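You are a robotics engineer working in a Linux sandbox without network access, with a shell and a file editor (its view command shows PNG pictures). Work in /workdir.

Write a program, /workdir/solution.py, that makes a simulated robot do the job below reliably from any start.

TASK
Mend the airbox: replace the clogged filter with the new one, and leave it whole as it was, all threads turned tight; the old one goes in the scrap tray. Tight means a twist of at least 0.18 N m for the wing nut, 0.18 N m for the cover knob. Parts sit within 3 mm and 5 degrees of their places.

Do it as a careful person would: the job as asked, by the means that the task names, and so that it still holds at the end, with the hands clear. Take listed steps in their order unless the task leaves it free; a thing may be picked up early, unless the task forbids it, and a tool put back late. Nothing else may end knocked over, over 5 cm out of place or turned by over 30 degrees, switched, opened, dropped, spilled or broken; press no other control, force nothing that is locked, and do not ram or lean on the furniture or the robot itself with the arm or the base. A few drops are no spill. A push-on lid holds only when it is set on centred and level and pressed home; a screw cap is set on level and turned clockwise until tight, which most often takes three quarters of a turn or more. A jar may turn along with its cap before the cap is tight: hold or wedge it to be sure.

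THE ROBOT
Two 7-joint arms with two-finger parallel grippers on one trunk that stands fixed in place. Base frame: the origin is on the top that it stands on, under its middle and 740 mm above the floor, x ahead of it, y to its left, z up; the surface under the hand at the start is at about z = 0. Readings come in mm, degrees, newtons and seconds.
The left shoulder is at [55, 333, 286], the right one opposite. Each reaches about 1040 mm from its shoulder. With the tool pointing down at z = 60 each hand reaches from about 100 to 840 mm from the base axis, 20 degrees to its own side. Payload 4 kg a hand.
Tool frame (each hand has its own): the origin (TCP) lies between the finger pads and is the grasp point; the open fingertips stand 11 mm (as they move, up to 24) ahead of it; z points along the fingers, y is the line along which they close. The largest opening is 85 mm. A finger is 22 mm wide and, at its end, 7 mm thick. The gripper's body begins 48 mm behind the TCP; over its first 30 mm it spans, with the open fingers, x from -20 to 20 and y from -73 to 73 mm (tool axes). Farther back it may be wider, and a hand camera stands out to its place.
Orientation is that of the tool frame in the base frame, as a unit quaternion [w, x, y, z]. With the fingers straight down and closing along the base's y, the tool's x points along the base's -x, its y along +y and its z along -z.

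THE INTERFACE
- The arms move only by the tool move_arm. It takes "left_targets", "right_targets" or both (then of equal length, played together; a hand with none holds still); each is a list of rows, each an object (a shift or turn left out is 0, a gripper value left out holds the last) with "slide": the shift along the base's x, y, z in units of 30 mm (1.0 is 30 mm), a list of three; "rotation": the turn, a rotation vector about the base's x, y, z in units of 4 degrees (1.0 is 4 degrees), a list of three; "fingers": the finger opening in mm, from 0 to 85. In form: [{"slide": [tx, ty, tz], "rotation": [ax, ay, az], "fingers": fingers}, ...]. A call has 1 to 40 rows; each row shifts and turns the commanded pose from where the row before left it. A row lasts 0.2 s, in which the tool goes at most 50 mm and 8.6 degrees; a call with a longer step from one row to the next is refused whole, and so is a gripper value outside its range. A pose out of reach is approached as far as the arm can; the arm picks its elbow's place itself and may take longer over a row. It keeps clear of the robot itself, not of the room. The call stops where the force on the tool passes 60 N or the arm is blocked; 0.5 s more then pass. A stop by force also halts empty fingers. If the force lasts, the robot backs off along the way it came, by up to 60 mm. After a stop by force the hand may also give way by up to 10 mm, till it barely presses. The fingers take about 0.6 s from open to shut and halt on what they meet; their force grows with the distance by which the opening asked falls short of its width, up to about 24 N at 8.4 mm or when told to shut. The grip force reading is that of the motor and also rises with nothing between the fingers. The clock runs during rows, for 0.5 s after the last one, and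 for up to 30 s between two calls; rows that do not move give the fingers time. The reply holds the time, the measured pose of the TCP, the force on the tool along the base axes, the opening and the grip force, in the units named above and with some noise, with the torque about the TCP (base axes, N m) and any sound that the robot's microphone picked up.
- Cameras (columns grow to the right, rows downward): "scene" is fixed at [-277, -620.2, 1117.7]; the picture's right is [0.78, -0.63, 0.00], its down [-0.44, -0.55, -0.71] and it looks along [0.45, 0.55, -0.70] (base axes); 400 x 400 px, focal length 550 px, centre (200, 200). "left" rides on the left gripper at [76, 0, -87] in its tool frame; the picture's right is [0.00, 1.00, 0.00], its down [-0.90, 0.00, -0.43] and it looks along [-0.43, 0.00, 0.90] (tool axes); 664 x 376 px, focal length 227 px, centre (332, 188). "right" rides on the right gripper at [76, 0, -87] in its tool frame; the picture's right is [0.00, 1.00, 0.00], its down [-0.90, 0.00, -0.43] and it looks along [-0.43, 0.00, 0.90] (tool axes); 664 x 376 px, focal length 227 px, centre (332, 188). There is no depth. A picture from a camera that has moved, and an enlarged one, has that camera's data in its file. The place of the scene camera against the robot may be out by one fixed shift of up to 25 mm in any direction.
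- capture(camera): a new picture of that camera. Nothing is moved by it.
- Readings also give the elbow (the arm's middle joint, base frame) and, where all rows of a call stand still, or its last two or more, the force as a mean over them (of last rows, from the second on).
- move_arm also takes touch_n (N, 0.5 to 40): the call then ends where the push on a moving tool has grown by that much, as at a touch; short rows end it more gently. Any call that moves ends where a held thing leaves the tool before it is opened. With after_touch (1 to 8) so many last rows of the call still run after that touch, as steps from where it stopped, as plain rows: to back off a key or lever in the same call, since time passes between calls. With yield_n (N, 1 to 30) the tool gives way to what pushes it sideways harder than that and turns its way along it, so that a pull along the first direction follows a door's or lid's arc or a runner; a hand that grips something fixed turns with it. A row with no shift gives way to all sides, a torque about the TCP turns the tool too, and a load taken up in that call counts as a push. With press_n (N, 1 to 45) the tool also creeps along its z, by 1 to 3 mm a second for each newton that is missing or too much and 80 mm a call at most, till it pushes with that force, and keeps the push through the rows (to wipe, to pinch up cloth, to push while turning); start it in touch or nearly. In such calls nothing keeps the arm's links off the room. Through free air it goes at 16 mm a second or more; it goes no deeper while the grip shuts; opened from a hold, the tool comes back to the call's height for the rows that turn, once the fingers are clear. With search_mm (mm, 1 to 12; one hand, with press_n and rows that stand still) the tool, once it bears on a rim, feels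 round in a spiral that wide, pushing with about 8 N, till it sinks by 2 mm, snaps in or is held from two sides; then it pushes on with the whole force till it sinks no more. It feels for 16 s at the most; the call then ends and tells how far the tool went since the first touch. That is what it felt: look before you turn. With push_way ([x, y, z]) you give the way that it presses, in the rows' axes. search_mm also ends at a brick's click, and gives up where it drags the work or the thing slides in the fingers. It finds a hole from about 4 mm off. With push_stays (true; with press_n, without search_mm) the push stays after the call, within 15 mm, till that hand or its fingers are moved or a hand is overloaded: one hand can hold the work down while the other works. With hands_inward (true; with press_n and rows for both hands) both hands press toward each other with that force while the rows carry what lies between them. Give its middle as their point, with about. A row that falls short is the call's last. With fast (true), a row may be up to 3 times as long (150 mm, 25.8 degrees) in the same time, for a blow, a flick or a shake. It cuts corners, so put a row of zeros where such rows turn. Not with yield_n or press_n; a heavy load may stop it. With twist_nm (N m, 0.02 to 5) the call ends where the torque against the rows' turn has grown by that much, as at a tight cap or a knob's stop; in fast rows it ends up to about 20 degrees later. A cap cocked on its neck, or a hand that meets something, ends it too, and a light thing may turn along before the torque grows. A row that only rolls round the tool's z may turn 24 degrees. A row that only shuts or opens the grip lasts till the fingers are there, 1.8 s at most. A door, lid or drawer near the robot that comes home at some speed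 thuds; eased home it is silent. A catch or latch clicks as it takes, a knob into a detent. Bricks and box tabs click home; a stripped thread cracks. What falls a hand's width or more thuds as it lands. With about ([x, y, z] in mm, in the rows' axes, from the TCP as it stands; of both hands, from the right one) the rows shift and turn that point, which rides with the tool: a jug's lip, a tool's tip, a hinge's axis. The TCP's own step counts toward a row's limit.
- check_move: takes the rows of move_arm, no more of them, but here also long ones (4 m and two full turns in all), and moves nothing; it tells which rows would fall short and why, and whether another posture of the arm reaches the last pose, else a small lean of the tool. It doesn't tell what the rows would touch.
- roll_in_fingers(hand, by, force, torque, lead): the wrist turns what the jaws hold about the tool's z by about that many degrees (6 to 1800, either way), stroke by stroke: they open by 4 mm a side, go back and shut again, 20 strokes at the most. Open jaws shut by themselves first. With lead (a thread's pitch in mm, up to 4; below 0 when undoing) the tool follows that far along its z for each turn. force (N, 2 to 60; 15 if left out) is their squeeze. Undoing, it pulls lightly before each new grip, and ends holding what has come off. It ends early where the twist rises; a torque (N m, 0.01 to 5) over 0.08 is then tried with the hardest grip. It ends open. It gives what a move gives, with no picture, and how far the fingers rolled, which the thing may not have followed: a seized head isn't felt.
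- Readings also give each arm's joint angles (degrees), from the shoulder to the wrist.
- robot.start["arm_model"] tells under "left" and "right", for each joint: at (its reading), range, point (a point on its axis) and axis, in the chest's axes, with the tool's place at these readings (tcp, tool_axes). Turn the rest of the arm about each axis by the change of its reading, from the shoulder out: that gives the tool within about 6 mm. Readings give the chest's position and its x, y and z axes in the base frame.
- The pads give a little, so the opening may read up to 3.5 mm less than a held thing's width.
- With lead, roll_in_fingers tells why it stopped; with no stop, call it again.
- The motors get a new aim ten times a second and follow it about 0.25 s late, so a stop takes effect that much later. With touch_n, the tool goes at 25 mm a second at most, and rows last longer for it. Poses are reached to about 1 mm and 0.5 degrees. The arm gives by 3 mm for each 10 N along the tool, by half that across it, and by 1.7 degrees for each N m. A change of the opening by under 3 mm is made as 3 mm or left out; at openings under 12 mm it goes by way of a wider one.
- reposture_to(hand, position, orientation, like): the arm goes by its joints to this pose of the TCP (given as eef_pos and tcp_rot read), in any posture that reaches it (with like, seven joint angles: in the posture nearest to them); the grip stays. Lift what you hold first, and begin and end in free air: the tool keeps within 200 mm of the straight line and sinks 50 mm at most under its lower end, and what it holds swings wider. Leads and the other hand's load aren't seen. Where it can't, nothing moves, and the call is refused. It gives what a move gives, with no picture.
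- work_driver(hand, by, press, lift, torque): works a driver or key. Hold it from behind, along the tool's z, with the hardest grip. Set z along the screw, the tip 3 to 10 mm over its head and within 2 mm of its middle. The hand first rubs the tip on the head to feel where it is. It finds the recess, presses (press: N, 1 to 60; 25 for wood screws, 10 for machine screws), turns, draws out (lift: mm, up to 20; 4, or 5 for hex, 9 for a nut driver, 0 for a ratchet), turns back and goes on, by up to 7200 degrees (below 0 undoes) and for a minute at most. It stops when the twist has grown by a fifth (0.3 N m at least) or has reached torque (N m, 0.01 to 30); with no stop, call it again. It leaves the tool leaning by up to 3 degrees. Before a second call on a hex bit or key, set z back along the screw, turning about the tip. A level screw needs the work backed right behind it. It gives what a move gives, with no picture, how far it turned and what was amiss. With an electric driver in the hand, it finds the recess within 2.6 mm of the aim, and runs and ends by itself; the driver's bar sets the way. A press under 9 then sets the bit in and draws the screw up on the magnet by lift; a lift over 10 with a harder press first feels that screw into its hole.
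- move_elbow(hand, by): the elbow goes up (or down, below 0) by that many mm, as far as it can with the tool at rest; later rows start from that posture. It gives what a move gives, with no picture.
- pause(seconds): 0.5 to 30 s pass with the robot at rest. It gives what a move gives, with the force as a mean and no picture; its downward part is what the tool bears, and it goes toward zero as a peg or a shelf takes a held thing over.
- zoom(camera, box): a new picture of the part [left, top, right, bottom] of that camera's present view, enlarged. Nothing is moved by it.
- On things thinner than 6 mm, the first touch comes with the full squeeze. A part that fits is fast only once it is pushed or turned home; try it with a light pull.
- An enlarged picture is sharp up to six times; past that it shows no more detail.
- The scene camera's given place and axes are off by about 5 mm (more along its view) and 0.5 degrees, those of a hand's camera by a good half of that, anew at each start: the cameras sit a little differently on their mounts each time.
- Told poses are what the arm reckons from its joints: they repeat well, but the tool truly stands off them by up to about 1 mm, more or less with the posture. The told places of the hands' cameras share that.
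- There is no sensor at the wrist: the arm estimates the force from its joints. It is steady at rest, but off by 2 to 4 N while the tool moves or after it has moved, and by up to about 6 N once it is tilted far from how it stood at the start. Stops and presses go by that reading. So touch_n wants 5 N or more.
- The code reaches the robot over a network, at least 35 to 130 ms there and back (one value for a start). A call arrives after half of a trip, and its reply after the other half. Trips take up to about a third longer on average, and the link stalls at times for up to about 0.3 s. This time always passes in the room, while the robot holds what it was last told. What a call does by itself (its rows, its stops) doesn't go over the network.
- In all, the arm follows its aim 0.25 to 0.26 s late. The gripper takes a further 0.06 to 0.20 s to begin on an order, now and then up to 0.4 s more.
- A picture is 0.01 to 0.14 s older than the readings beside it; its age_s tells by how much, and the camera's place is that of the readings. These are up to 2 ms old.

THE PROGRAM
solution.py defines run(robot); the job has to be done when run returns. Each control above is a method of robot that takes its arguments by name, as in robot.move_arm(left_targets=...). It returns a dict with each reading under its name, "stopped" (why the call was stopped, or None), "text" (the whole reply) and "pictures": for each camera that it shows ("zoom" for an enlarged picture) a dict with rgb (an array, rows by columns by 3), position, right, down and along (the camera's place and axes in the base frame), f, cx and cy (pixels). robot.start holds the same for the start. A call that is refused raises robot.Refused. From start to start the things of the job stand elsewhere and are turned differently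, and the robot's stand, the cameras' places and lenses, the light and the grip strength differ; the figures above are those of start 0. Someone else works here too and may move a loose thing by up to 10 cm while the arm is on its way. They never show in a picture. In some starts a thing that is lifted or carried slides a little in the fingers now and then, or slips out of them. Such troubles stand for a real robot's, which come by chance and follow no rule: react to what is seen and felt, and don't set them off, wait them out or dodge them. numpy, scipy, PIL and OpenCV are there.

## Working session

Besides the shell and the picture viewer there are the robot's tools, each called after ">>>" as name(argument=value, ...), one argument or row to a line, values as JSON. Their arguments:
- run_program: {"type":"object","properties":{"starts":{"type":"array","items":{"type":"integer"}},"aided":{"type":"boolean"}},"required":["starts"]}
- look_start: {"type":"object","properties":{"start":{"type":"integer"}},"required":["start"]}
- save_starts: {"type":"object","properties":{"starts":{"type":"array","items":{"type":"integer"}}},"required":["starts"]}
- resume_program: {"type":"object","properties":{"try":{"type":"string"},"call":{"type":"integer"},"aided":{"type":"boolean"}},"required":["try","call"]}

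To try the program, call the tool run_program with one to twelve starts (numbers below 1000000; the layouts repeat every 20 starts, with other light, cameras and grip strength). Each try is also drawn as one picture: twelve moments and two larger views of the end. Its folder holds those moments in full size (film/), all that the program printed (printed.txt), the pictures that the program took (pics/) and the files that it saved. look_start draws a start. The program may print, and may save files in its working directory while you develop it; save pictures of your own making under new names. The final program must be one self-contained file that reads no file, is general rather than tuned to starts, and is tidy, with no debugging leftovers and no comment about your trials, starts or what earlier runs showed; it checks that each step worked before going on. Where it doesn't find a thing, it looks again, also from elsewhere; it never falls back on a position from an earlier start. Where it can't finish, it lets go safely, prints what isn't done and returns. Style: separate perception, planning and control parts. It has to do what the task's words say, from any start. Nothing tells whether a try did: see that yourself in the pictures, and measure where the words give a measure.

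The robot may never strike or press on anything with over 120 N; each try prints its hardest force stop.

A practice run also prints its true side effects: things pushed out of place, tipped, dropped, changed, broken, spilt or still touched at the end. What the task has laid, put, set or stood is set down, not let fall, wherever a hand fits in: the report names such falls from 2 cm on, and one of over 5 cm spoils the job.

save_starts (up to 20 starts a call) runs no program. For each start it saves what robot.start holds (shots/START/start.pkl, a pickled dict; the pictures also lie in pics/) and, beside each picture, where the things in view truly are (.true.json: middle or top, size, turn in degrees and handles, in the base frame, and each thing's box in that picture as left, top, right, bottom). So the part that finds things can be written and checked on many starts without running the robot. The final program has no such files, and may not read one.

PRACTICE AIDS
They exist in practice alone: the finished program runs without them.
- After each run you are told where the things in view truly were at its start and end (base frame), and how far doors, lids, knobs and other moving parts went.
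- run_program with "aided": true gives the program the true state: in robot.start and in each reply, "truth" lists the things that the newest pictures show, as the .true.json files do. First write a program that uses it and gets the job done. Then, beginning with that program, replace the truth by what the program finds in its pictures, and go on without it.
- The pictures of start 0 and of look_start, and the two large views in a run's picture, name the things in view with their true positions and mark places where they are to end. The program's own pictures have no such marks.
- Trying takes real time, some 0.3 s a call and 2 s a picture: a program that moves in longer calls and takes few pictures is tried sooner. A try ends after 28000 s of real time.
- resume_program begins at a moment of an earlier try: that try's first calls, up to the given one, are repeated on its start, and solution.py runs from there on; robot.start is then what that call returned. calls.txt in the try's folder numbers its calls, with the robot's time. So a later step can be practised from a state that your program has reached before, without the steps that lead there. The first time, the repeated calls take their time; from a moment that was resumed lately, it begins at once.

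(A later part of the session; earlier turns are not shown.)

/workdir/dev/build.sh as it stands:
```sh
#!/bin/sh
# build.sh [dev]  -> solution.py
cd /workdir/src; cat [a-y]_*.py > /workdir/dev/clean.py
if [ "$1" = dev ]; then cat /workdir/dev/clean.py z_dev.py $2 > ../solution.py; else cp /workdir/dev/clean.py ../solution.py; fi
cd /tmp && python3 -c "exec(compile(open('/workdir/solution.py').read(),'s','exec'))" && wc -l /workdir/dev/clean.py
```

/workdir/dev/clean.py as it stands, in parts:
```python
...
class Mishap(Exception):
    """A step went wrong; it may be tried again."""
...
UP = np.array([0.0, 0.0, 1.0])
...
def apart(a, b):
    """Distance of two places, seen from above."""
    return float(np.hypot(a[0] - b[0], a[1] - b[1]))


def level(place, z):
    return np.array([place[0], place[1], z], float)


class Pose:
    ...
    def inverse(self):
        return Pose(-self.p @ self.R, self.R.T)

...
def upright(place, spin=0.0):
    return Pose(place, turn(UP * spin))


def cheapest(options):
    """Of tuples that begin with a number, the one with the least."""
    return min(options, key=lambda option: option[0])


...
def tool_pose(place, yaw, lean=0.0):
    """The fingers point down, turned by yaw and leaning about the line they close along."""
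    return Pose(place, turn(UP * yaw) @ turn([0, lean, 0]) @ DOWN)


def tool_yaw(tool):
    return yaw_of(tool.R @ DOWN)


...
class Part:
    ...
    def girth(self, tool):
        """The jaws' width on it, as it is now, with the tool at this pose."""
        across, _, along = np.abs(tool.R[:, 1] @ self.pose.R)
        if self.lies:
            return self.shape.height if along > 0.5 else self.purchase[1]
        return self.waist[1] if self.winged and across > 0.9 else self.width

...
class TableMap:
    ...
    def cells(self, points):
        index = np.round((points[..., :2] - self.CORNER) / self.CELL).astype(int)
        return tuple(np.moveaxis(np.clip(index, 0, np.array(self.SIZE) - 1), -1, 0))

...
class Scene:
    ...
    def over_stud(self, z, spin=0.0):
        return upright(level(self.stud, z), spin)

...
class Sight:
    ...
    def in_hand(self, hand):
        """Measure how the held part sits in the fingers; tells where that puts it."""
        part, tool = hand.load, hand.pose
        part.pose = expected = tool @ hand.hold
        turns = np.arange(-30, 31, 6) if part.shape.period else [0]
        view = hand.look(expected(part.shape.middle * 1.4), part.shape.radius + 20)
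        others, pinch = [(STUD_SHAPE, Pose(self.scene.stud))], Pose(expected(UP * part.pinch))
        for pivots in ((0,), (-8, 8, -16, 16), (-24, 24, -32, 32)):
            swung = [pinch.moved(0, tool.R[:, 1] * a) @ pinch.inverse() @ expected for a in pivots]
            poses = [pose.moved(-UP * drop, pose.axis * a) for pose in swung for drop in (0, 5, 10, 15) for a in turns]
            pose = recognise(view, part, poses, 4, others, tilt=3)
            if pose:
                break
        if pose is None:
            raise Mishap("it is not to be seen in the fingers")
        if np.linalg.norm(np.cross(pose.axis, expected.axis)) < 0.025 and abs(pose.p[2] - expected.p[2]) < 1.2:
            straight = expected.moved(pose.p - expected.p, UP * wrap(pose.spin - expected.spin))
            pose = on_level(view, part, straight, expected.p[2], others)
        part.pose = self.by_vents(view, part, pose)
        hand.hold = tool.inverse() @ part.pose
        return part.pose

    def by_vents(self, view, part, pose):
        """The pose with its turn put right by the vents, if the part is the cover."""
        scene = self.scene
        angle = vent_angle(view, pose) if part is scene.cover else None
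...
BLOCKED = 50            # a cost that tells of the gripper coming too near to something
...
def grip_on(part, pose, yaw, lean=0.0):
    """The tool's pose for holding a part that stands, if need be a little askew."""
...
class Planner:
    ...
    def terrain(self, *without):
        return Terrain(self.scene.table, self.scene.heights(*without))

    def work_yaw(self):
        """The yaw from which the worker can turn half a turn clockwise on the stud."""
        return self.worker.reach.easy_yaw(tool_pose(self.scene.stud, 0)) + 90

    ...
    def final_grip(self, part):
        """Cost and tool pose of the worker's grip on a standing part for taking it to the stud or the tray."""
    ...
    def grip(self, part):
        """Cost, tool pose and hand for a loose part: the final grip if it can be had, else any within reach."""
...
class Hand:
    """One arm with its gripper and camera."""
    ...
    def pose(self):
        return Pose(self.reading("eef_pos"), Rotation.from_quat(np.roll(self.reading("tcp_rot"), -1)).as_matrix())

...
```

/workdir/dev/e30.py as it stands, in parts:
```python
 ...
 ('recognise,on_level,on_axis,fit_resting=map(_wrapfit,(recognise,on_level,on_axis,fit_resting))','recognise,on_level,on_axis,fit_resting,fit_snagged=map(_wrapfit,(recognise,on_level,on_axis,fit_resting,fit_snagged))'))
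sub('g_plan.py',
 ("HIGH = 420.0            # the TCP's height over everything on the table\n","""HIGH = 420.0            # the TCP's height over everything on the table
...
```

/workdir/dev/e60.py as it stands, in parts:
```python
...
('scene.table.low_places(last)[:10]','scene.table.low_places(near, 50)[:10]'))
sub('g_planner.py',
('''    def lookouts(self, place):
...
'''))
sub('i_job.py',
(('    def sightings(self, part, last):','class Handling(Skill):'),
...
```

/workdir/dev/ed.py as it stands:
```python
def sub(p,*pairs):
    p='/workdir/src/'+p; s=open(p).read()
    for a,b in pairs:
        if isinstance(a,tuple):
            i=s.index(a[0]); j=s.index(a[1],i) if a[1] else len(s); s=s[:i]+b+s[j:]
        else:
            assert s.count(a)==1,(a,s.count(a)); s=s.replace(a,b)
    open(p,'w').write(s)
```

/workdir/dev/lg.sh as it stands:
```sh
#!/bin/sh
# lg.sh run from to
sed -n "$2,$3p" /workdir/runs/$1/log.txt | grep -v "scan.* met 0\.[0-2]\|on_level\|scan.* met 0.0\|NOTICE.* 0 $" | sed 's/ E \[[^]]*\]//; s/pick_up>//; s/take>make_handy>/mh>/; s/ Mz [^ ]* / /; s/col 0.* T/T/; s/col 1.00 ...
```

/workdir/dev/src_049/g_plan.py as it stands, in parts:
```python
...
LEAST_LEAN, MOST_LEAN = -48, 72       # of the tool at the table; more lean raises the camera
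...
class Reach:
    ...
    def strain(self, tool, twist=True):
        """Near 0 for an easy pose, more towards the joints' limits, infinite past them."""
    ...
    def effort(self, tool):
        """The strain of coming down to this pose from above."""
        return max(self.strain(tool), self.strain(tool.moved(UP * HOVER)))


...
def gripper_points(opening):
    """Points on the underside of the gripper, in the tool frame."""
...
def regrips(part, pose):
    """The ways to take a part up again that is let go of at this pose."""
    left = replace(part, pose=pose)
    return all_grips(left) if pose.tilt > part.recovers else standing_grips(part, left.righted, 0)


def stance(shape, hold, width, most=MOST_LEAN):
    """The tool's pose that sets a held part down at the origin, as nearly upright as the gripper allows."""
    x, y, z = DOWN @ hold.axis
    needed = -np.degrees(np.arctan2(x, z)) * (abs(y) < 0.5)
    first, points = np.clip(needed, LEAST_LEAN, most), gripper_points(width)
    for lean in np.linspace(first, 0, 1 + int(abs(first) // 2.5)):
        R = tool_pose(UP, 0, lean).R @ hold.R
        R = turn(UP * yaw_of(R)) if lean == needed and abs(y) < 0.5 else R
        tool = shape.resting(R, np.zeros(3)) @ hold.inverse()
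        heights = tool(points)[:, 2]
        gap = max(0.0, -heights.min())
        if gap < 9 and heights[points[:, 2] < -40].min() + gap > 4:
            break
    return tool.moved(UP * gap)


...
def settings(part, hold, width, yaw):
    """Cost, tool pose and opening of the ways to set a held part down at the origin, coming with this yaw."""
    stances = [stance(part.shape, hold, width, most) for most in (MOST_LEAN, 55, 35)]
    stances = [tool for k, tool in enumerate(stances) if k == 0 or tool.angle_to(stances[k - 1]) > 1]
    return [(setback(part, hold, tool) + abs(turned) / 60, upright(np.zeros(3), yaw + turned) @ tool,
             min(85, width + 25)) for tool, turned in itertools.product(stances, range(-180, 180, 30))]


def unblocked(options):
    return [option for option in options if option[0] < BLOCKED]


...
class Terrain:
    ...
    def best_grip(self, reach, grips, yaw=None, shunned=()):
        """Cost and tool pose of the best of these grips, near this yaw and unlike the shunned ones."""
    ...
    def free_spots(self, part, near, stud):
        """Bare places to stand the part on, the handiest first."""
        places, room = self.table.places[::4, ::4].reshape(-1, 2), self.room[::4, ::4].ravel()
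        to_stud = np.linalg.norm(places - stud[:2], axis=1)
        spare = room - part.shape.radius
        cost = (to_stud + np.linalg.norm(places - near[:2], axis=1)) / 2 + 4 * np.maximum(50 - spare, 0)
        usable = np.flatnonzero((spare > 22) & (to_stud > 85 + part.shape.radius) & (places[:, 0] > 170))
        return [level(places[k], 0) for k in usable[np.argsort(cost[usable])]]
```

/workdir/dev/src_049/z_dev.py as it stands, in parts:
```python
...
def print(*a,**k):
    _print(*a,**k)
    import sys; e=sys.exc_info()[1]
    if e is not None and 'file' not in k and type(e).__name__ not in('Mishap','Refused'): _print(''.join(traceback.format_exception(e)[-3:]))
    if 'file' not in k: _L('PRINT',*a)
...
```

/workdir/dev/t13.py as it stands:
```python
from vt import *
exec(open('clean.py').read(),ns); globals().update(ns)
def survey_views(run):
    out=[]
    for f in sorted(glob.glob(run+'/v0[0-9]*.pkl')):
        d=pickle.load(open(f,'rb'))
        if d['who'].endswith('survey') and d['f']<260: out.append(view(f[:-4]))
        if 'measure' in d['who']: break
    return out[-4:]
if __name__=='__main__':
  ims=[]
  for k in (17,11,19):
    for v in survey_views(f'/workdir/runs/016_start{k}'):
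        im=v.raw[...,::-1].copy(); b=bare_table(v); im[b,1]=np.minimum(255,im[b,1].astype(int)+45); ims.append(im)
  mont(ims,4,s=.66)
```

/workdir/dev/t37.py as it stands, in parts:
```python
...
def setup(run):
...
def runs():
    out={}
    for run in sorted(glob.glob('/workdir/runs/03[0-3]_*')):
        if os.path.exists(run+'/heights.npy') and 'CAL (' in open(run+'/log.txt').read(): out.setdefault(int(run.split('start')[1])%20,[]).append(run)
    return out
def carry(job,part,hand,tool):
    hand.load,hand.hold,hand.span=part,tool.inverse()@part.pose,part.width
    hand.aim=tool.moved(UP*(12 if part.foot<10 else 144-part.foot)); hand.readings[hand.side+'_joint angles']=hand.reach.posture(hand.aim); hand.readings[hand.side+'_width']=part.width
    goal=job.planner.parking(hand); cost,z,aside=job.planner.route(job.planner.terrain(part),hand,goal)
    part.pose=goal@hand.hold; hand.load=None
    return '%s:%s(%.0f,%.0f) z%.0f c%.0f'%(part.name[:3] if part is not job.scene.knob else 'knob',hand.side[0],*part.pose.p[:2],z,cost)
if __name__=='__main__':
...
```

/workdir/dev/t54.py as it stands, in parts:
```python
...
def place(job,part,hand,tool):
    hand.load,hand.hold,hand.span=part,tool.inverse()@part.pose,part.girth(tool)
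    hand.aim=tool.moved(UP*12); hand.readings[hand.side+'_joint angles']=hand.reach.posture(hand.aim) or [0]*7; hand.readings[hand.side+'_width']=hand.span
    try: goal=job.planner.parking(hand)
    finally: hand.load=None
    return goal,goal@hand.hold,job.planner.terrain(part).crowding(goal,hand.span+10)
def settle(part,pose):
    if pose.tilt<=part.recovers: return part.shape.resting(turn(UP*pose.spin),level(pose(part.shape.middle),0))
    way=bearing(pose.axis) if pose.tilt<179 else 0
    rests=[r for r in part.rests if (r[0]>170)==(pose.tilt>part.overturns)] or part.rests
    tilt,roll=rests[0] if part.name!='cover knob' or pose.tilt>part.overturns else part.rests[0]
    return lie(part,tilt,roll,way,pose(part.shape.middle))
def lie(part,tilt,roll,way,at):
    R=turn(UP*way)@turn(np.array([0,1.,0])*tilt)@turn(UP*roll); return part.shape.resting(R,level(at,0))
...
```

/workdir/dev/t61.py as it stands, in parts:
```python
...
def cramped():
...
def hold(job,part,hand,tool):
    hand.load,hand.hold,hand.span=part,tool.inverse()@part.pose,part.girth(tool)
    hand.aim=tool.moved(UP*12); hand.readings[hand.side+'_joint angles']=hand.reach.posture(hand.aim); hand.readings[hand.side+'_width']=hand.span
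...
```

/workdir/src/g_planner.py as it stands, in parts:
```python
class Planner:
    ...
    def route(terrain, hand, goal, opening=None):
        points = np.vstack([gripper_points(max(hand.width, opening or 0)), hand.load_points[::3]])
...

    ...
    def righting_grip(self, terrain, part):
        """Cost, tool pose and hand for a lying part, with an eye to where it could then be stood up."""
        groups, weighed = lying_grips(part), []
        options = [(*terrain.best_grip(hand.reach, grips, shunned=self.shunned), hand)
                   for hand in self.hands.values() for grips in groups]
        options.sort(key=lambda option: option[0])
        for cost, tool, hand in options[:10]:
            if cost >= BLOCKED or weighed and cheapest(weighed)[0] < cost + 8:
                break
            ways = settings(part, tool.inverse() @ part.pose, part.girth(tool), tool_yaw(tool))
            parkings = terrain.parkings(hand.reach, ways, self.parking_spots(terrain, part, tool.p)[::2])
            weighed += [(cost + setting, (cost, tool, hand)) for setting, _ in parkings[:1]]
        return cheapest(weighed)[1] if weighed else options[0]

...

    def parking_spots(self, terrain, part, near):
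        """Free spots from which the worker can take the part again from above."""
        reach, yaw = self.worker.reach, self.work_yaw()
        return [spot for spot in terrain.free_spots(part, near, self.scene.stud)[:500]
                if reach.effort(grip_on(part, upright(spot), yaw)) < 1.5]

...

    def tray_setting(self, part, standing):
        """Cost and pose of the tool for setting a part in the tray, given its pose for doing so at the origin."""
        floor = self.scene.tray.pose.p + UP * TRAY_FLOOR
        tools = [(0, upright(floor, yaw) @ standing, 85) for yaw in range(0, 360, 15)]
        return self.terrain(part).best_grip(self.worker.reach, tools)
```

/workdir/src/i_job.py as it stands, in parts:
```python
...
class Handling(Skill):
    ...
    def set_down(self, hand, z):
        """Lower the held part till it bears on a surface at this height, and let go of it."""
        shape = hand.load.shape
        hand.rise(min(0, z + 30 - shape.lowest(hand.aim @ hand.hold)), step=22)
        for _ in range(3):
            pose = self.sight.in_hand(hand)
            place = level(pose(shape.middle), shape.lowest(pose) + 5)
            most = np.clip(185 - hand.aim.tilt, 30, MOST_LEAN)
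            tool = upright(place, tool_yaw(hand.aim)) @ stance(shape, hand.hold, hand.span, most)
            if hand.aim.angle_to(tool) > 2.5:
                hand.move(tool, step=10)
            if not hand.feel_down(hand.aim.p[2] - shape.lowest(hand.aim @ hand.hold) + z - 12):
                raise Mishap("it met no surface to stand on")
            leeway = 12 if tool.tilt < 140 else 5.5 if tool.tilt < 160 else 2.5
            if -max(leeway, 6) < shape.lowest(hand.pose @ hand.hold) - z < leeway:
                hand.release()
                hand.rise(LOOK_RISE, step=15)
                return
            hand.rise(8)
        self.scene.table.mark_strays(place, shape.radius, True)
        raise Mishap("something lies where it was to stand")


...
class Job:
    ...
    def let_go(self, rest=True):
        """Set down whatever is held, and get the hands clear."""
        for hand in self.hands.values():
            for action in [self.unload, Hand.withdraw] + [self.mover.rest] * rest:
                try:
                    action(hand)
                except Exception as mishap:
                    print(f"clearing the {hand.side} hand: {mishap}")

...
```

View /workdir/dev/v.png

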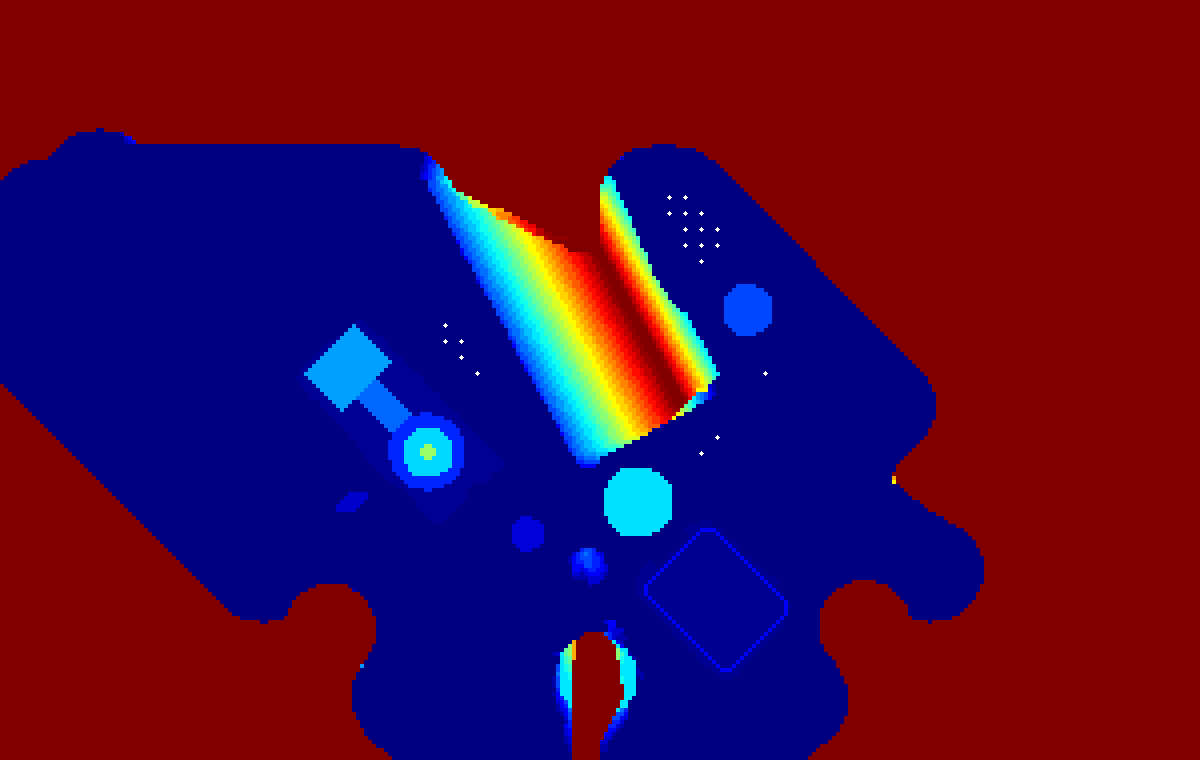

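```bash
cd /workdir/dev; grep -l "pl.parking\|planner.parking" t*.py | tr '\n' ' '; ls -t t*.py | head -12 | tr '\n' ' '; for f in $(grep -l "pl.parking\|planner.parking" t*.py | grep -v "t37\|t61" | xargs ls -t | head -2); do echo "== $f"; cat $f; done
```

```text
t37.py t45.py t54.py t61.py t61.py t40.py t39.py t38.py t55.py t54.py t37.py t53.py t52.py t51.py t50.py t49.py == t54.py
from t37 import *
import random,time,sys,copy
from multiprocessing import Pool
def place(job,part,hand,tool):
    hand.load,hand.hold,hand.span=part,tool.inverse()@part.pose,part.girth(tool)
    hand.aim=tool.moved(UP*12); hand.readings[hand.side+'_joint angles']=hand.reach.posture(hand.aim) or [0]*7; hand.readings[hand.side+'_width']=hand.span
    try: goal=job.planner.parking(hand)
    finally: hand.load=None
    return goal,goal@hand.hold,job.planner.terrain(part).crowding(goal,hand.span+10)
def settle(part,pose):
    if pose.tilt<=part.recovers: return part.shape.resting(turn(UP*pose.spin),level(pose(part.shape.middle),0))
    way=bearing(pose.axis) if pose.tilt<179 else 0
    rests=[r for r in part.rests if (r[0]>170)==(pose.tilt>part.overturns)] or part.rests
    tilt,roll=rests[0] if part.name!='cover knob' or pose.tilt>part.overturns else part.rests[0]
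    return lie(part,tilt,roll,way,pose(part.shape.middle))
def lie(part,tilt,roll,way,at):
    R=turn(UP*way)@turn(np.array([0,1.,0])*tilt)@turn(UP*roll); return part.shape.resting(R,level(at,0))
def one(args):
    k,run=args; cv2.setNumThreads(1); rng=random.Random(k)
    job=setup(run); sc=job.scene; pl=job.planner; out=[]
    if pl.final_grip(sc.new)[0]>=BLOCKED:
        c,tool,hand=pl.grip(sc.new); carry(job,sc.new,hand,tool)
    for p in (sc.knob,sc.cover,sc.nut,sc.retainer): carry(job,p,job.worker,grip_on(p,p.pose,pl.work_yaw()))
    sc.old.pose=upright(sc.tray.pose.p+UP*4)
    for part in (sc.new,sc.retainer,sc.nut,sc.cover,sc.knob):
        home=part.pose
        for n in range(6):
            ter=pl.terrain(part)
            for _ in range(999):
                s=rng.random(); at=level(sc.stud*s+home.p*(1-s)+[rng.gauss(0,60),rng.gauss(0,60),0],0)
                if ter.room[sc.table.cells(at[None])][0]>part.shape.radius+15: break
            tilt,roll=rng.choice([r for r in part.rests if r[0]!=147])
            part.pose=lie(part,tilt,roll,rng.uniform(-180,180),at); t0=time.time(); res='long'
            for hop in range(6):
                if pl.final_grip(part)[0]<BLOCKED: res='ok'; break
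                c,tool,hand=pl.grip(part)
                if c>=BLOCKED: res='grip%d'%min(hop,1); break
                try: goal,pose,cr=place(job,part,hand,tool)
                except Mishap: res='nospot'; break
                if cr>=BLOCKED: res='park'; break
                part.pose=settle(part,pose)
            out.append((k,part.name,tilt,res,hop,time.time()-t0))
        part.pose=sc.over_stud(part.seat)
    return out
if __name__=='__main__':
    res=sum(Pool(4).map(one,[(k,rs[-1]) for k,rs in sorted(runs().items())],1),[])
    from collections import Counter
    print(Counter(r[3] for r in res),'hops',np.mean([r[4] for r in res if r[3]=='ok']),'time',np.mean([r[5] for r in res]),max(r[5] for r in res))
    for key in(0,1):
        print({k:dict(Counter(r[3] for r in res if r[key]==k and r[3] not in('ok','grip0'))) for k in dict.fromkeys(r[key] for r in res)})
== t45.py
from t37 import *
import sys,time
run='/workdir/runs/042_start57'; job=setup(run); sc=job.scene; pl=job.planner
print(sc.stud, sc.tray.pose.p)
for p,xy in((sc.new,(219,70)),(sc.knob,(440,190)),(sc.cover,(220,-50)),(sc.nut,(200,290))): p.pose=upright(level(np.array(xy+(0,),float),0))
part=sc.retainer; part.pose=part.shape.resting(turn(np.array([180.,0,0])),np.array([405,-155.7,0]))
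for h in job.hands.values(): h.readings[h.side+'_joint angles']=h.reach.posture(h.aim)
t0=time.time(); c,tool,hand=pl.grip(part); print('grip',c,tool.p,tool.tilt,tool_yaw(tool),hand.side,time.time()-t0)
hand.load,hand.hold,hand.span=part,tool.inverse()@part.pose,52
hand.aim=tool.moved(UP*12); hand.readings[hand.side+'_joint angles']=hand.reach.posture(hand.aim); hand.readings[hand.side+'_width']=52
ter=pl.terrain(part); spots=pl.parking_spots(ter,part,hand.aim.p); print(len(spots),len(ter.free_spots(part,hand.aim.p,sc.stud)))
ways=settings(part,hand.hold,hand.span,tool_yaw(hand.aim))
for w in ways[::12]: print('way',w[0],w[1].tilt,(w[1]@hand.hold).tilt)
for w in ways[:12]:
    o=ter.parkings(hand.reach,[w],spots)
    print(round(tool_yaw(w[1])),[(round(c),t.p[:2].round()) for c,t in o[:2]])
g=pl.parking(hand); print('parking',g.p,g.tilt,tool_yaw(g))
H=ter.heights; im=cv2.applyColorMap(np.clip(H,0,255).astype(np.uint8),cv2.COLORMAP_JET)
for s in spots: im[sc.table.cells(s[None])]=255
im=cv2.resize(im[::-1,::-1],None,fx=3,fy=3,interpolation=0); cv2.imwrite('/workdir/dev/o.png',im); print(sc.table.places[0,0],sc.table.places[-1,-1])
```

```bash
cd /workdir/dev; cp -r ../src src_e60; sed -i 's/Pool(4)/Pool(2)/' t54.py; export OMP_NUM_THREADS=1; (time timeout 570 python3 t54.py) > /tmp/t54_old.txt 2>&1; cat /tmp/t54_old.txt
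```

```text
real	9m30.011s
user	0m0.401s
sys	0m0.077s
```

```bash
cd /workdir/dev; pkill -f t54.py; cp clean.py clean_e60.py; sed -i "s/exec(open('clean.py').read(),ns)/import os; exec(open(os.environ.get('CLEAN','clean.py')).read(),ns)/" t13.py
cat > t62.py <<'EOF'
from t54 import *
from t61 import cramped
def one(args):
    k,run=args; cv2.setNumThreads(1); rng=random.Random(k+int(os.environ.get('SEED',0)))
    if run is None: job=cramped(); job.scene.retainer.pose=upright(np.array([387,178.,0]))
    else: job=setup(run)
    sc=job.scene; pl=job.planner; out=[]
    if run:
        if pl.final_grip(sc.new)[0]>=BLOCKED:
            c,tool,hand=pl.grip(sc.new); carry(job,sc.new,hand,tool)
        for p in (sc.knob,sc.cover,sc.nut,sc.retainer): carry(job,p,job.worker,grip_on(p,p.pose,pl.work_yaw()))
    sc.old.pose=upright(sc.tray.pose.p+UP*4)
    for part in (sc.new,sc.retainer,sc.nut,sc.cover,sc.knob):
        home=part.pose
        for n in range(3 if part is sc.retainer else 2):
            ter=pl.terrain(part)
            for _ in range(999):
                s=rng.random(); at=level(sc.stud*s+home.p*(1-s)+[rng.gauss(0,60),rng.gauss(0,60),0],0)
                if ter.room[sc.table.cells(at[None])][0]>part.shape.radius+15: break
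            tilt,roll=rng.choice([r for r in part.rests if r[0]!=147])
            part.pose=lie(part,tilt,roll,rng.uniform(-180,180),at); t0=time.time(); res='long'; way=[]
            for hop in range(7):
                if pl.final_grip(part)[0]<BLOCKED: res='ok'; break
                c,tool,hand=pl.grip(part)
                if c>=BLOCKED: res='grip%d'%min(hop,1); break
                try: goal,pose,cr=place(job,part,hand,tool)
                except Mishap: res='nospot'; break
                way.append('%s%.0f>%.0f(%.0f,%.0f)t%.0f'%(hand.side[0],180-tool.tilt,180-goal.tilt,*pose.p[:2],pose.tilt))
                if cr>=BLOCKED: res='park'; break
                part.pose=settle(part,pose)
            print(k,part.name.replace(' ','_'),tilt,res,hop,'%.0f'%(time.time()-t0),'(%.0f,%.0f)'%tuple(at[:2]),*way,flush=True)
        part.pose=sc.over_stud(part.seat)
if __name__=='__main__':
    cases=[(99,None)]+[(k,rs[-1]) for k,rs in sorted(runs().items())]
    if len(sys.argv)>1: cases=[c for c in cases if str(c[0]) in sys.argv[1:]]
    for c in cases: one(c)
EOF
export OMP_NUM_THREADS=1 OPENBLAS_NUM_THREADS=1; CLEAN=clean_e60.py nohup python3 t62.py > /tmp/t62_old.txt 2>&1 &
sleep 120; cat /tmp/t62_old.txt
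```

```text
99 new_filter 90 grip1 2 7 (371,-226) r0>0(422,-198)t90 r12>35(431,-205)t43
99 new_filter 90 grip0 0 0 (519,-121)
99 retainer 180 park 0 9 (400,172) r12>45(395,171)t123
99 retainer 180 park 0 4 (389,155) r0>35(419,187)t145
99 retainer 180 grip1 2 3 (308,101) r12>45(556,-133)t123 r52>45(555,-133)t83
99 wing_nut 118 grip0 0 0 (207,265)
99 wing_nut 96 ok 2 6 (262,337) r20>0(429,188)t96 l0>67(223,313)t29
99 cover 180 grip1 1 3 (212,-23) l43>72(198,326)t65
99 cover 115 ok 1 4 (232,-38) r52>35(287,-189)t28
99 cover_knob 90 ok 2 4 (196,146) r20>0(169,89)t90 r24>27(180,110)t0
99 cover_knob 90 ok 1 5 (217,98) l12>69(201,311)t9
0 new_filter 90 ok 1 2 (392,232) r24>48(426,-15)t18
0 new_filter 90 ok 1 1 (377,178) l0>72(400,218)t18
0 retainer 180 ok 1 3 (432,-27) r35>69(520,-75)t76
0 retainer 180 ok 1 4 (431,12) r43>69(481,-55)t68
0 retainer 180 ok 1 4 (332,-22) l35>69(195,-92)t76
0 wing_nut 96 ok 2 3 (262,8) l0>0(392,-75)t96 r12>67(457,-69)t17
0 wing_nut 96 ok 2 4 (373,-28) l0>0(388,-56)t96 r12>67(382,-32)t17
0 cover 115 ok 1 2 (434,126) l43>72(400,110)t0
0 cover 115 grip0 0 0 (402,202)
0 cover_knob 51 ok 1 1 (227,-97) l12>35(181,-10)t4
0 cover_knob 51 ok 1 1 (238,4) l12>39(240,-10)t0
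1 new_filter 90 ok 1 1 (255,215) r12>55(282,240)t23
1 new_filter 90 ok 2 4 (44,129) r0>48(282,233)t42 l60>30(300,270)t0
1 retainer 180 ok 1 3 (299,173) l60>45(284,173)t75
1 retainer 180 ok 1 4 (254,161) l43>69(321,155)t68
1 retainer 180 ok 1 3 (308,161) l43>69(320,155)t68
```

```bash
cd /workdir/dev; cat > e61.py <<'EOF'
from ed import sub
sub('g_plan.py',
("""    first, points = np.clip(needed, LEAST_LEAN, most), gripper_points(width)
""","""    first, points = np.clip(needed, max(LEAST_LEAN, -most), most), gripper_points(width)
"""),
("""def stance(shape, hold""","""def is_askew(hold):
    \"\"\"Whether a part is held so that only a steep lean of the tool, if any, stands it up.\"\"\"
    return hold.tilt < 140


def stance(shape, hold"""),
("""for most in (MOST_LEAN, 55, 35)]
""","""for most in [MOST_LEAN, 55, 35] + [0] * is_askew(hold)]
"""),
("""        return [level(places[k], 0) for k in usable[np.argsort(cost[usable])]]
""","""        return [level(places[k], 0) for k in usable[np.argsort(cost[usable])][:500]]

    def roomiest(self, reach, spots):
        \"\"\"Those of the spots in this arm's reach that leave the most room for leaning the tool.\"\"\"
        spots = [spot for spot in spots if reach.strain(tool_pose(spot, 0), twist=False) < 1.5]
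        return sorted(spots, key=lambda spot: -min(self.room[self.table.cells(spot)], 140))[:40]
"""))
sub('g_planner.py',
("""            ways = settings(part, tool.inverse() @ part.pose, part.girth(tool), tool_yaw(tool))
            parkings = terrain.parkings(hand.reach, ways, self.parking_spots(terrain, part, tool.p)[::2])
            weighed += [(cost + setting, (cost, tool, hand)) for setting, _ in parkings[:1]]
""","""            hold = tool.inverse() @ part.pose
            ways = settings(part, hold, part.girth(tool), tool_yaw(tool))
            spots = sum(self.parking_areas(terrain, part, hand, hold), [])[::2]
            weighed += [(cost + setting, (cost, tool, hand))
                        for setting, _ in terrain.parkings(hand.reach, ways, spots)[:1]]
"""),
(("    def parking_spots(","    def tray_setting("),'''    def parking_areas(self, terrain, part, hand, hold, clear_of=None):
        """Lists of free spots: those handy for the worker and, for a part held askew, this hand's roomiest."""
        free, yaw = terrain.free_spots(part, (part.pose @ hold.inverse()).p, self.scene.stud), self.work_yaw()
        handy = [spot for spot in free if self.worker.reach.effort(grip_on(part, upright(spot), yaw)) < 1.5]
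        if handy and clear_of is not None:
            least = min(170, 0.9 * max(apart(spot, clear_of) for spot in handy))
            handy, free = ([spot for spot in spots if apart(spot, clear_of) > least] for spots in (handy, free))
        return [handy, terrain.roomiest(hand.reach, free)] if is_askew(hold) else [handy]

    def regrip_cost(self, terrain, hand, tool):
        """The cost of taking the held part up again after letting go of it with the tool at this pose."""
        grips = regrips(hand.load, tool @ hand.hold)
        takers = self.hands.values() if is_askew(hand.hold) else [self.worker]
        return min(terrain.best_grip(taker.reach, grips)[0] + 12 * (taker is not self.worker) for taker in takers)

    def parking(self, hand, clear_of=None):
        """The tool's pose for setting the held part down, if need be well away from some place."""
        part, terrain, options = hand.load, self.terrain(hand.load), []
        areas = self.parking_areas(terrain, part, hand, hand.hold, clear_of)
        ways = settings(part, hand.hold, hand.span, tool_yaw(hand.aim))
        if (cheapest(ways)[1] @ hand.hold).tilt > part.recovers:    # it will lie, and the yaw decides the next grip
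            options = [option for way, spots in itertools.product(ways[:12], areas)
                       for option in terrain.parkings(hand.reach, [way], spots)[:4]]
        options = unblocked(options) or sum((terrain.parkings(hand.reach, ways, spots)[:20] for spots in areas), [])
        shortlist = [(cost + self.regrip_cost(terrain, hand, tool), tool)
                     for cost, tool in unblocked(options) or options]
        if not shortlist:
            raise Mishap("there is no free spot for it")
        shortlist.sort(key=lambda option: option[0])
        return cheapest((30 * cost + self.route(terrain, hand, tool)[0], tool) for cost, tool in shortlist[:6])[1]

'''))
sub('g_planner.py',
("""    def parking_areas(self, terrain, part, hand, hold, clear_of=None):""","""    def parking_areas(self, terrain, part, near, hand, hold, clear_of=None):"""),
("terrain.free_spots(part, (part.pose @ hold.inverse()).p, self.scene.stud)","terrain.free_spots(part, near, self.scene.stud)"),
("self.parking_areas(terrain, part, hand, hold), [])","self.parking_areas(terrain, part, tool.p, hand, hold), [])"),
("self.parking_areas(terrain, part, hand, hand.hold, clear_of)","self.parking_areas(terrain, part, hand.aim.p, hand, hand.hold, clear_of)"))
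sub('i_job.py',
("np.clip(185 - hand.aim.tilt, 30, MOST_LEAN)","np.clip(185 - hand.aim.tilt, 0 if is_askew(hand.hold) else 30, MOST_LEAN)"),
("for action in [self.unload, Hand.withdraw] + [self.mover.rest] * rest:","for action in 2 * [self.unload] + [Hand.withdraw] + [self.mover.rest] * rest:"))
EOF
python3 e61.py && ./build.sh dev zz_resume.txt && export OMP_NUM_THREADS=1 OPENBLAS_NUM_THREADS=1 && timeout 500 python3 t62.py 99; wc -l /tmp/t62_old.txt
```

```text
2265 /workdir/dev/clean.py
39 /tmp/t62_old.txtTraceback (most recent call last):
  File "/workdir/dev/t62.py", line 36, in <module>
    for c in cases: one(c)
                    ~~~^^^
  File "/workdir/dev/t62.py", line 24, in one
    c,tool,hand=pl.grip(part)
                ~~~~~~~^^^^^^
  File "<string>", line 1486, in grip
  File "<string>", line 1463, in righting_grip
  File "<string>", line 1264, in settings
TypeError: can't multiply sequence by non-int of type 'numpy.bool'
```

```bash
cd /workdir/dev; python3 - <<'EOF'
from ed import sub
sub('g_plan.py',("""    stances = [stance(part.shape, hold, width, most) for most in [MOST_LEAN, 55, 35] + [0] * is_askew(hold)]
""","""    limits = (MOST_LEAN, 55, 35, 0) if is_askew(hold) else (MOST_LEAN, 55, 35)
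    stances = [stance(part.shape, hold, width, most) for most in limits]
"""))
EOF
./build.sh dev zz_resume.txt && export OMP_NUM_THREADS=1 OPENBLAS_NUM_THREADS=1 && timeout 500 python3 t62.py 99; wc -l /tmp/t62_old.txt; ps aux --sort=-%cpu | head -5 | cut -c1-150
```

```text
2266 /workdir/dev/clean.py
99 new_filter 90 long 6 55 (371,-226) r0>55(333,-258)t35 r0>55(333,-258)t35 r0>55(333,-258)t35 r0>55(333,-258)t35 r0>55(333,-258)t35 r0>55(333,-258)t35 r0>55(333,-258)t35
99 new_filter 90 grip0 0 0 (519,-121)
99 retainer 180 ok 3 18 (400,172) l12>45(521,455)t123 l43>69(462,525)t68 l0>0(420,190)t0
99 retainer 180 ok 3 24 (389,155) l0>69(501,525)t111 l35>69(519,455)t76 l0>0(420,190)t0
99 retainer 180 ok 2 22 (308,101) r12>45(337,-266)t123 r60>45(364,-267)t75
99 wing_nut 118 grip0 0 0 (207,265)
99 wing_nut 96 ok 2 21 (262,337) r20>0(331,-253)t96 r12>55(397,-267)t29
99 cover 180 ok 2 19 (212,-23) l52>48(497,513)t80 l43>47(220,-50)t0
99 cover 115 ok 1 11 (232,-38) r43>72(340,-250)t0
99 cover_knob 90 ok 2 10 (196,146) r20>0(169,89)t90 r24>27(180,110)t0
99 cover_knob 90 ok 1 18 (217,98) l12>69(201,311)t9
79 /tmp/t62_old.txt
USER       PID %CPU %MEM    VSZ   RSS TTY      STAT START   TIME COMMAND
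root         1  1.0  0.3  65476 13144 ?        S<Ll 07:38   2:05 /process_api --firecracker-init --addr 0.0.0.0:2024 --max-ws-buffer-size 32768 --bloc
root       398  0.7  0.0      0     0 ?        I    07:38   1:30 [kdamond.0]
```

```bash
cd /workdir/dev; cp clean.py clean_e61.py; export OMP_NUM_THREADS=1 OPENBLAS_NUM_THREADS=1; CLEAN=clean_e61.py nohup nice python3 t62.py > /tmp/t62_new.txt 2>&1 &
grep -c is_askew /workdir/solution.py
```

```text
5
```

>>> resume_program(
  try="050_start277",
  call=316,
  aided=true,
)

```text
start 277: the program ran to its end; ended at 2028 s after 784 calls; force stops 0; side effects: none; picture: runs/054_start277/film.png
truly, at the start (base frame, mm): new filter middle [491.0, 378.0, 25.0], turned -119.0 degrees; airbox cover middle [283.0, 212.0, 80.0], turned -135.0 degrees; cover knob middle [283.0, 212.0, 136.0], turned -135.0 degrees; scrap tray top [99.0, -141.0, 4.0], turned -135.0 degrees; leaflet middle [496.0, 39.0, 133.0], turned -151.0 degrees; ball bearing middle [141.0, 14.0, 7.0], turned -130.0 degrees
truly, at the end (base frame, mm): new filter middle [283.0, 212.0, 61.0], turned -143.0 degrees; filter retainer middle [283.0, 213.0, 92.0], turned -129.0 degrees; airbox cover middle [283.0, 212.0, 80.0], turned -135.0 degrees; wing nut middle [283.0, 212.0, 107.0], turned -36.0 degrees; cover knob middle [283.0, 212.0, 136.0], turned 173.0 degrees; clogged filter middle [101.0, -141.0, 29.0], turned -83.0 degrees; scrap tray top [99.0, -141.0, 4.0], turned -135.0 degrees; oil bottle middle [240.0, -424.0, 102.0], turned -125.0 degrees
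at [419.6 -32.1 309.1] 46.4
take off the retainer: it is nowhere to be seen
take off the retainer: the hand met something on its way down
take off the retainer: the hand met something on its way down
take off the retainer: it slipped out of the fingers
put on the retainer: it slipped out of the fingers
The wing nut holds 0.71 N m.
The cover knob holds 0.67 N m.
left []
```

View /workdir/runs/054_start277/film.png

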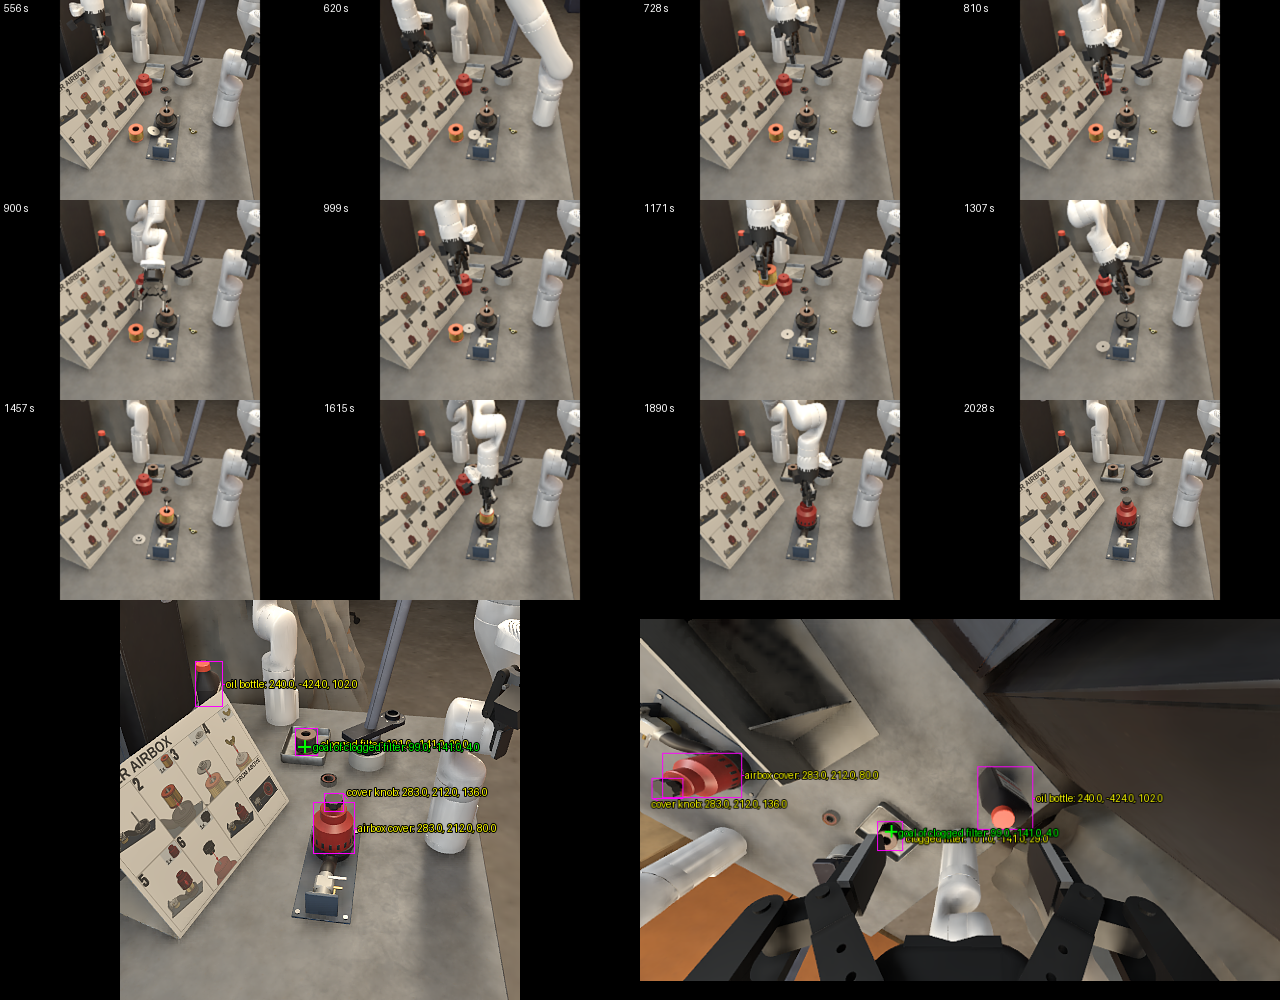

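```bash
cd /workdir; grep -n "PRINT\|close>fingers\|release>fingers\|thud" runs/054_start277/log.txt | grep -v "tighten\|unscrew" | sed 's/ F \[.*E \[[^]]*\]//; s/pick_up>//; s/take>make_handy>/mh>/' | cut -c1-170; wc -l /tmp/t62_*.txt
```

```text
1:PRINT at [419.6 -32.1 309.1] 46.4
65:PRINT take off the retainer: it is nowhere to be seen
170:PRINT take off the retainer: the hand met something on its way down
244:PRINT take off the retainer: the hand met something on its way down
316:#316 t1163 r take_off>mh><genexpr>>clear_hindrance>carry_aside>grasp>close>fingers 3 [431.  191.7  51.5] yaw -45 w 58.1 
332:#330 t1188 r take_off>mh><genexpr>>clear_hindrance>carry_aside>park>set_down>release>fingers 3 [ 401.1 -207.4   51.2] yaw 105 w 82.3 
367:#363 t1256 l take_off>mh>carry_aside>grasp>close>fingers 3 [406.8 235.   22.8] yaw 138 w 51.5 
372:PRINT take off the retainer: it slipped out of the fingers
398:#391 t1302 r scrap>take>grasp>close>fingers 3 [285.7 209.   84.9] yaw -45 w 57.7 
413:#405 t1322 r scrap>put_in_tray>set_down>release>fingers 3 [ 105.4 -140.    52. ] yaw 15 w 82.3 
431:#421 t1362 r put_on>take>grasp>close>fingers 3 [ 401.5 -207.9   51.2] yaw 120 w 58.1 
448:#436 t1390 r put_on>release>fingers 3 [282.  212.1  86.6] yaw -22 w 82.7 
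466:#452 t1431 l put_on>mh>carry_aside>grasp>close>fingers 3 [431.1 251.6  22.9] yaw 137 w 51.1 
472:PRINT put on the retainer: it slipped out of the fingers
491:#475 t1470 r put_on>take>grasp>close>fingers 3 [419.  207.7  29. ] yaw -45 w 24.2 
508:#489 t1492 r put_on>release>fingers 3 [282.8 213.1 113.7] yaw 91 w 42.5 
524:#503 t1513 r put_on>take>grasp>close>fingers 3 [219.4 310.1  27.2] yaw -69 w 14.8 
544:#520 t1537 r put_on>start_thread>release>fingers 3 [282.9 212.2 132.5] yaw 158 w 46.4 
661:PRINT The wing nut holds 0.71 N m.
670:#630 t1756 r put_on>take>grasp>close>fingers 3 [219.9 -51.1  91.9] yaw -15 w 53.8 
686:#643 t1777 r put_on>release>fingers 3 [283.2 212.4 129. ] yaw -15 w 76.0 
701:#656 t1791 r put_on>take>grasp>close>fingers 3 [180.8  91.2  28.7] yaw -86 w 34.3 
720:#673 t1815 r put_on>start_thread>release>fingers 3 [282.8 211.4 159.9] yaw 123 w 53.8 
822:PRINT The cover knob holds 0.67 N m.
841:PRINT left []
  148 /tmp/t62_new.txt
  231 /tmp/t62_old.txt
  379 total
```

```bash
cd /workdir; dev/lg.sh 054_start277 358 384 "" 170; echo; dev/lg.sh 054_start277 460 486 "" 170
```

```text
#355 t1232 r take_off>mh>li>travel>cross 2 [418. 226.3 68.6] yaw -42 w 42.9 
 v142 fit_resting take_off>mh>li>resting retainer met 0.73 [404.59 236.44 6.04] tilt 179.6 spin -171 T [405.0, 236.0, 6.0] [0.0, 11.0] -31.0 180 1.2s
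#357 t1241 r take_off>mh>ca>grasp>travel>rest>fly>rise 7 [418.2 225.8 322.6] yaw -42 w 84.6 
#358 t1246 r take_off>mh>ca>grasp>travel>rest>fly>swing [359.6, -330.3, 419.5] like [ 1. -2. 0. 88. 0. 94. -1.] 
#359 t1249 l take_off>mh>ca>grasp>travel>cross 9 [407.4 233.9 269.3] yaw 138 w 74.5 
#360 t1250 l take_off>mh>ca>grasp>travel>move 5 [406.5 233.9 64. ] yaw 138 w 74.5 
#361 t1251 l take_off>mh>ca>grasp>move 1 [407.2 234.7 64.2] yaw 138 w 74.5 
#362 t1254 l take_off>mh>ca>grasp>feel_down>rise 11 [406.5 234.8 22.2] yaw 138 w 74.5 
#363 t1256 l take_off>mh>ca>grasp>close>fingers 3 [406.8 235. 22.8] yaw 138 w 51.5 
#364 t1257 l take_off>mh>ca>rise 3 [406.7 234.1 34.7] yaw 138 w 51.5 
 v143 recognise take_off>mh>ca>in_hand retainer met [0.68, 0.69, 0.07] [405.29 234.85 23.1 ] tilt 179.4 spin 172 T [405.0, 236.0, 17.0] [12.0, 23.0] -31.0 180 0.3s
#366 t1261 l take_off>mh>ca>park>travel>rise 4 [406.6 234.9 105.9] yaw 138 w 4.3 stopped in row 4 (left hand): the held thing left the tool; the commanded pose is now the
PRINT take off the retainer: it slipped out of the fingers
#367 t1262 r let_go>withdraw>fingers 3 [ 359.8 -330. 419.8] yaw -180 w 84.6 
#368 t1263 r let_go>withdraw>rise 1 [ 359.8 -330. 419.7] yaw -180 w 84.6 
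#369 t1265 l let_go>withdraw>fingers 3 [406.7 234.9 105.8] yaw 138 w 46.4 
#370 t1267 l let_go>withdraw>rise 7 [407. 234.8 199.9] yaw 138 w 46.4 
#371 t1268 l let_go>rest>fly>rise 4 [405.8 234.4 369.9] yaw 138 w 85.0 
#372 t1271 l let_go>rest>fly>swing [279.2, 560.4, 420.5] like [-46. 0. 0. 86. 0. 94. 46.] 
#373 t1274 r take_off>locate>search>sightings>travel>cross 7 [384.5 -26.8 351.7] yaw -159 w 84.6 
#374 t1276 r take_off>locate>search>sightings>travel>cross 6 [405.5 234.5 291.7] yaw -141 w 84.6 
#375 t1277 r take_off>locate>search>sightings>travel>move 1 [405.7 234.6 262.5] yaw -141 w 84.6 
#376 t1277 r take_off>locate>search>sightings>travel>move 1 [405.2 235.4 257.9] yaw -141 w 84.6 
 v145 fit_resting take_off>locate>search>sightings>scan retainer met 0.76 [427.33 252.78 8.23] tilt 179.4 spin -40 T [428.0, 253.0, 6.0] [0.0, 11.0] -34.0 180 1.9s
#379 t1283 r take_off>locate>search>inspect>travel>cross 11 [435.3 229.4 124.7] yaw -70 w 42.1 

#446 t1416 r put_on>mh>ca>grasp>travel>rest>fly>rise 7 [435.4 237.8 333.5] yaw -58 w 85.0 
#447 t1420 r put_on>mh>ca>grasp>travel>rest>fly>swing [359.7, -330.7, 419.8] like [ 1. -2. 0. 88. 0. 94. -1.] 
#448 t1424 l put_on>mh>ca>grasp>travel>cross 9 [430.1 251.7 269.4] yaw 137 w 74.5 
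#449 t1426 l put_on>mh>ca>grasp>travel>move 5 [430.9 251.3 65.5] yaw 137 w 74.5 
#450 t1427 l put_on>mh>ca>grasp>move 1 [431. 251.2 64.8] yaw 137 w 74.5 
#451 t1430 l put_on>mh>ca>grasp>feel_down>rise 11 [431.2 251.6 22.8] yaw 137 w 74.5 
#452 t1431 l put_on>mh>ca>grasp>close>fingers 3 [431.1 251.6 22.9] yaw 137 w 51.1 
#453 t1432 l put_on>mh>ca>rise 3 [430.9 251.4 35.1] yaw 137 w 51.1 
 v160 recognise put_on>mh>ca>in_hand retainer met [0.68, 0.68, 0.09] [428.68 252.44 23.48] tilt 179.2 spin -46 T [429.0, 254.0, 18.0] [12.0, 24.0] -34.0 179 0.2s
#455 t1437 l put_on>mh>ca>park>travel>rise 4 [430.8 252.1 105. ] yaw 137 w 51.1 
#456 t1438 l put_on>mh>ca>park>travel>cross 10 [437.1 298.1 104.6] yaw 164 w 12.9 stopped in row 4 (left hand): the held thing left the tool; the commanded pose is now th
PRINT put on the retainer: it slipped out of the fingers
#457 t1439 r let_go>withdraw>fingers 3 [ 359.9 -330.4 419.9] yaw -180 w 85.0 
#458 t1440 r let_go>withdraw>rise 1 [ 359.9 -330.4 419.9] yaw -180 w 85.0 
#459 t1442 l let_go>withdraw>fingers 3 [437.1 298.2 104.6] yaw 164 w 46.4 
#460 t1444 l let_go>withdraw>rise 7 [437.1 298.3 200.5] yaw 164 w 46.4 
#461 t1446 l put_on>locate>search>sightings>travel>cross 7 [435.8 298.1 232.3] yaw -153 w 85.0 
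#462 t1448 l put_on>locate>search>sightings>travel>cross 6 [434.8 298.3 259.4] yaw -116 w 85.0 
 v162 fit_resting put_on>locate>search>sightings>scan retainer met 0.68 [416.74 204.78 6.4 ] tilt 0.0 spin -135 T [418.0, 207.0, 6.0] [0.0, 11.0] 95.0 0 0.2s
#465 t1450 l put_on>locate>search>inspect>travel>rest>fly>rise 3 [434.6 298.1 370.3] yaw -116 w 85.0 
#466 t1456 l put_on>locate>search>inspect>travel>rest>fly>swing [279.6, 560.2, 419.7] like [-46. 0. 0. 86. 0. 94. 46.] 
#467 t1459 r put_on>locate>search>inspect>travel>cross 9 [390.6 -45.9 351.4] yaw -109 w 42.5 
#468 t1462 r put_on>locate>search>inspect>travel>cross 8 [418. 205.4 291.4] yaw -45 w 42.5 
#469 t1464 r put_on>locate>search>inspect>travel>move 4 [417.7 205.4 129. ] yaw -45 w 42.5 
#471 t1465 r put_on>locate>search>inspect>travel>cross 2 [418.4 205.5 71.2] yaw -45 w 42.5 
```

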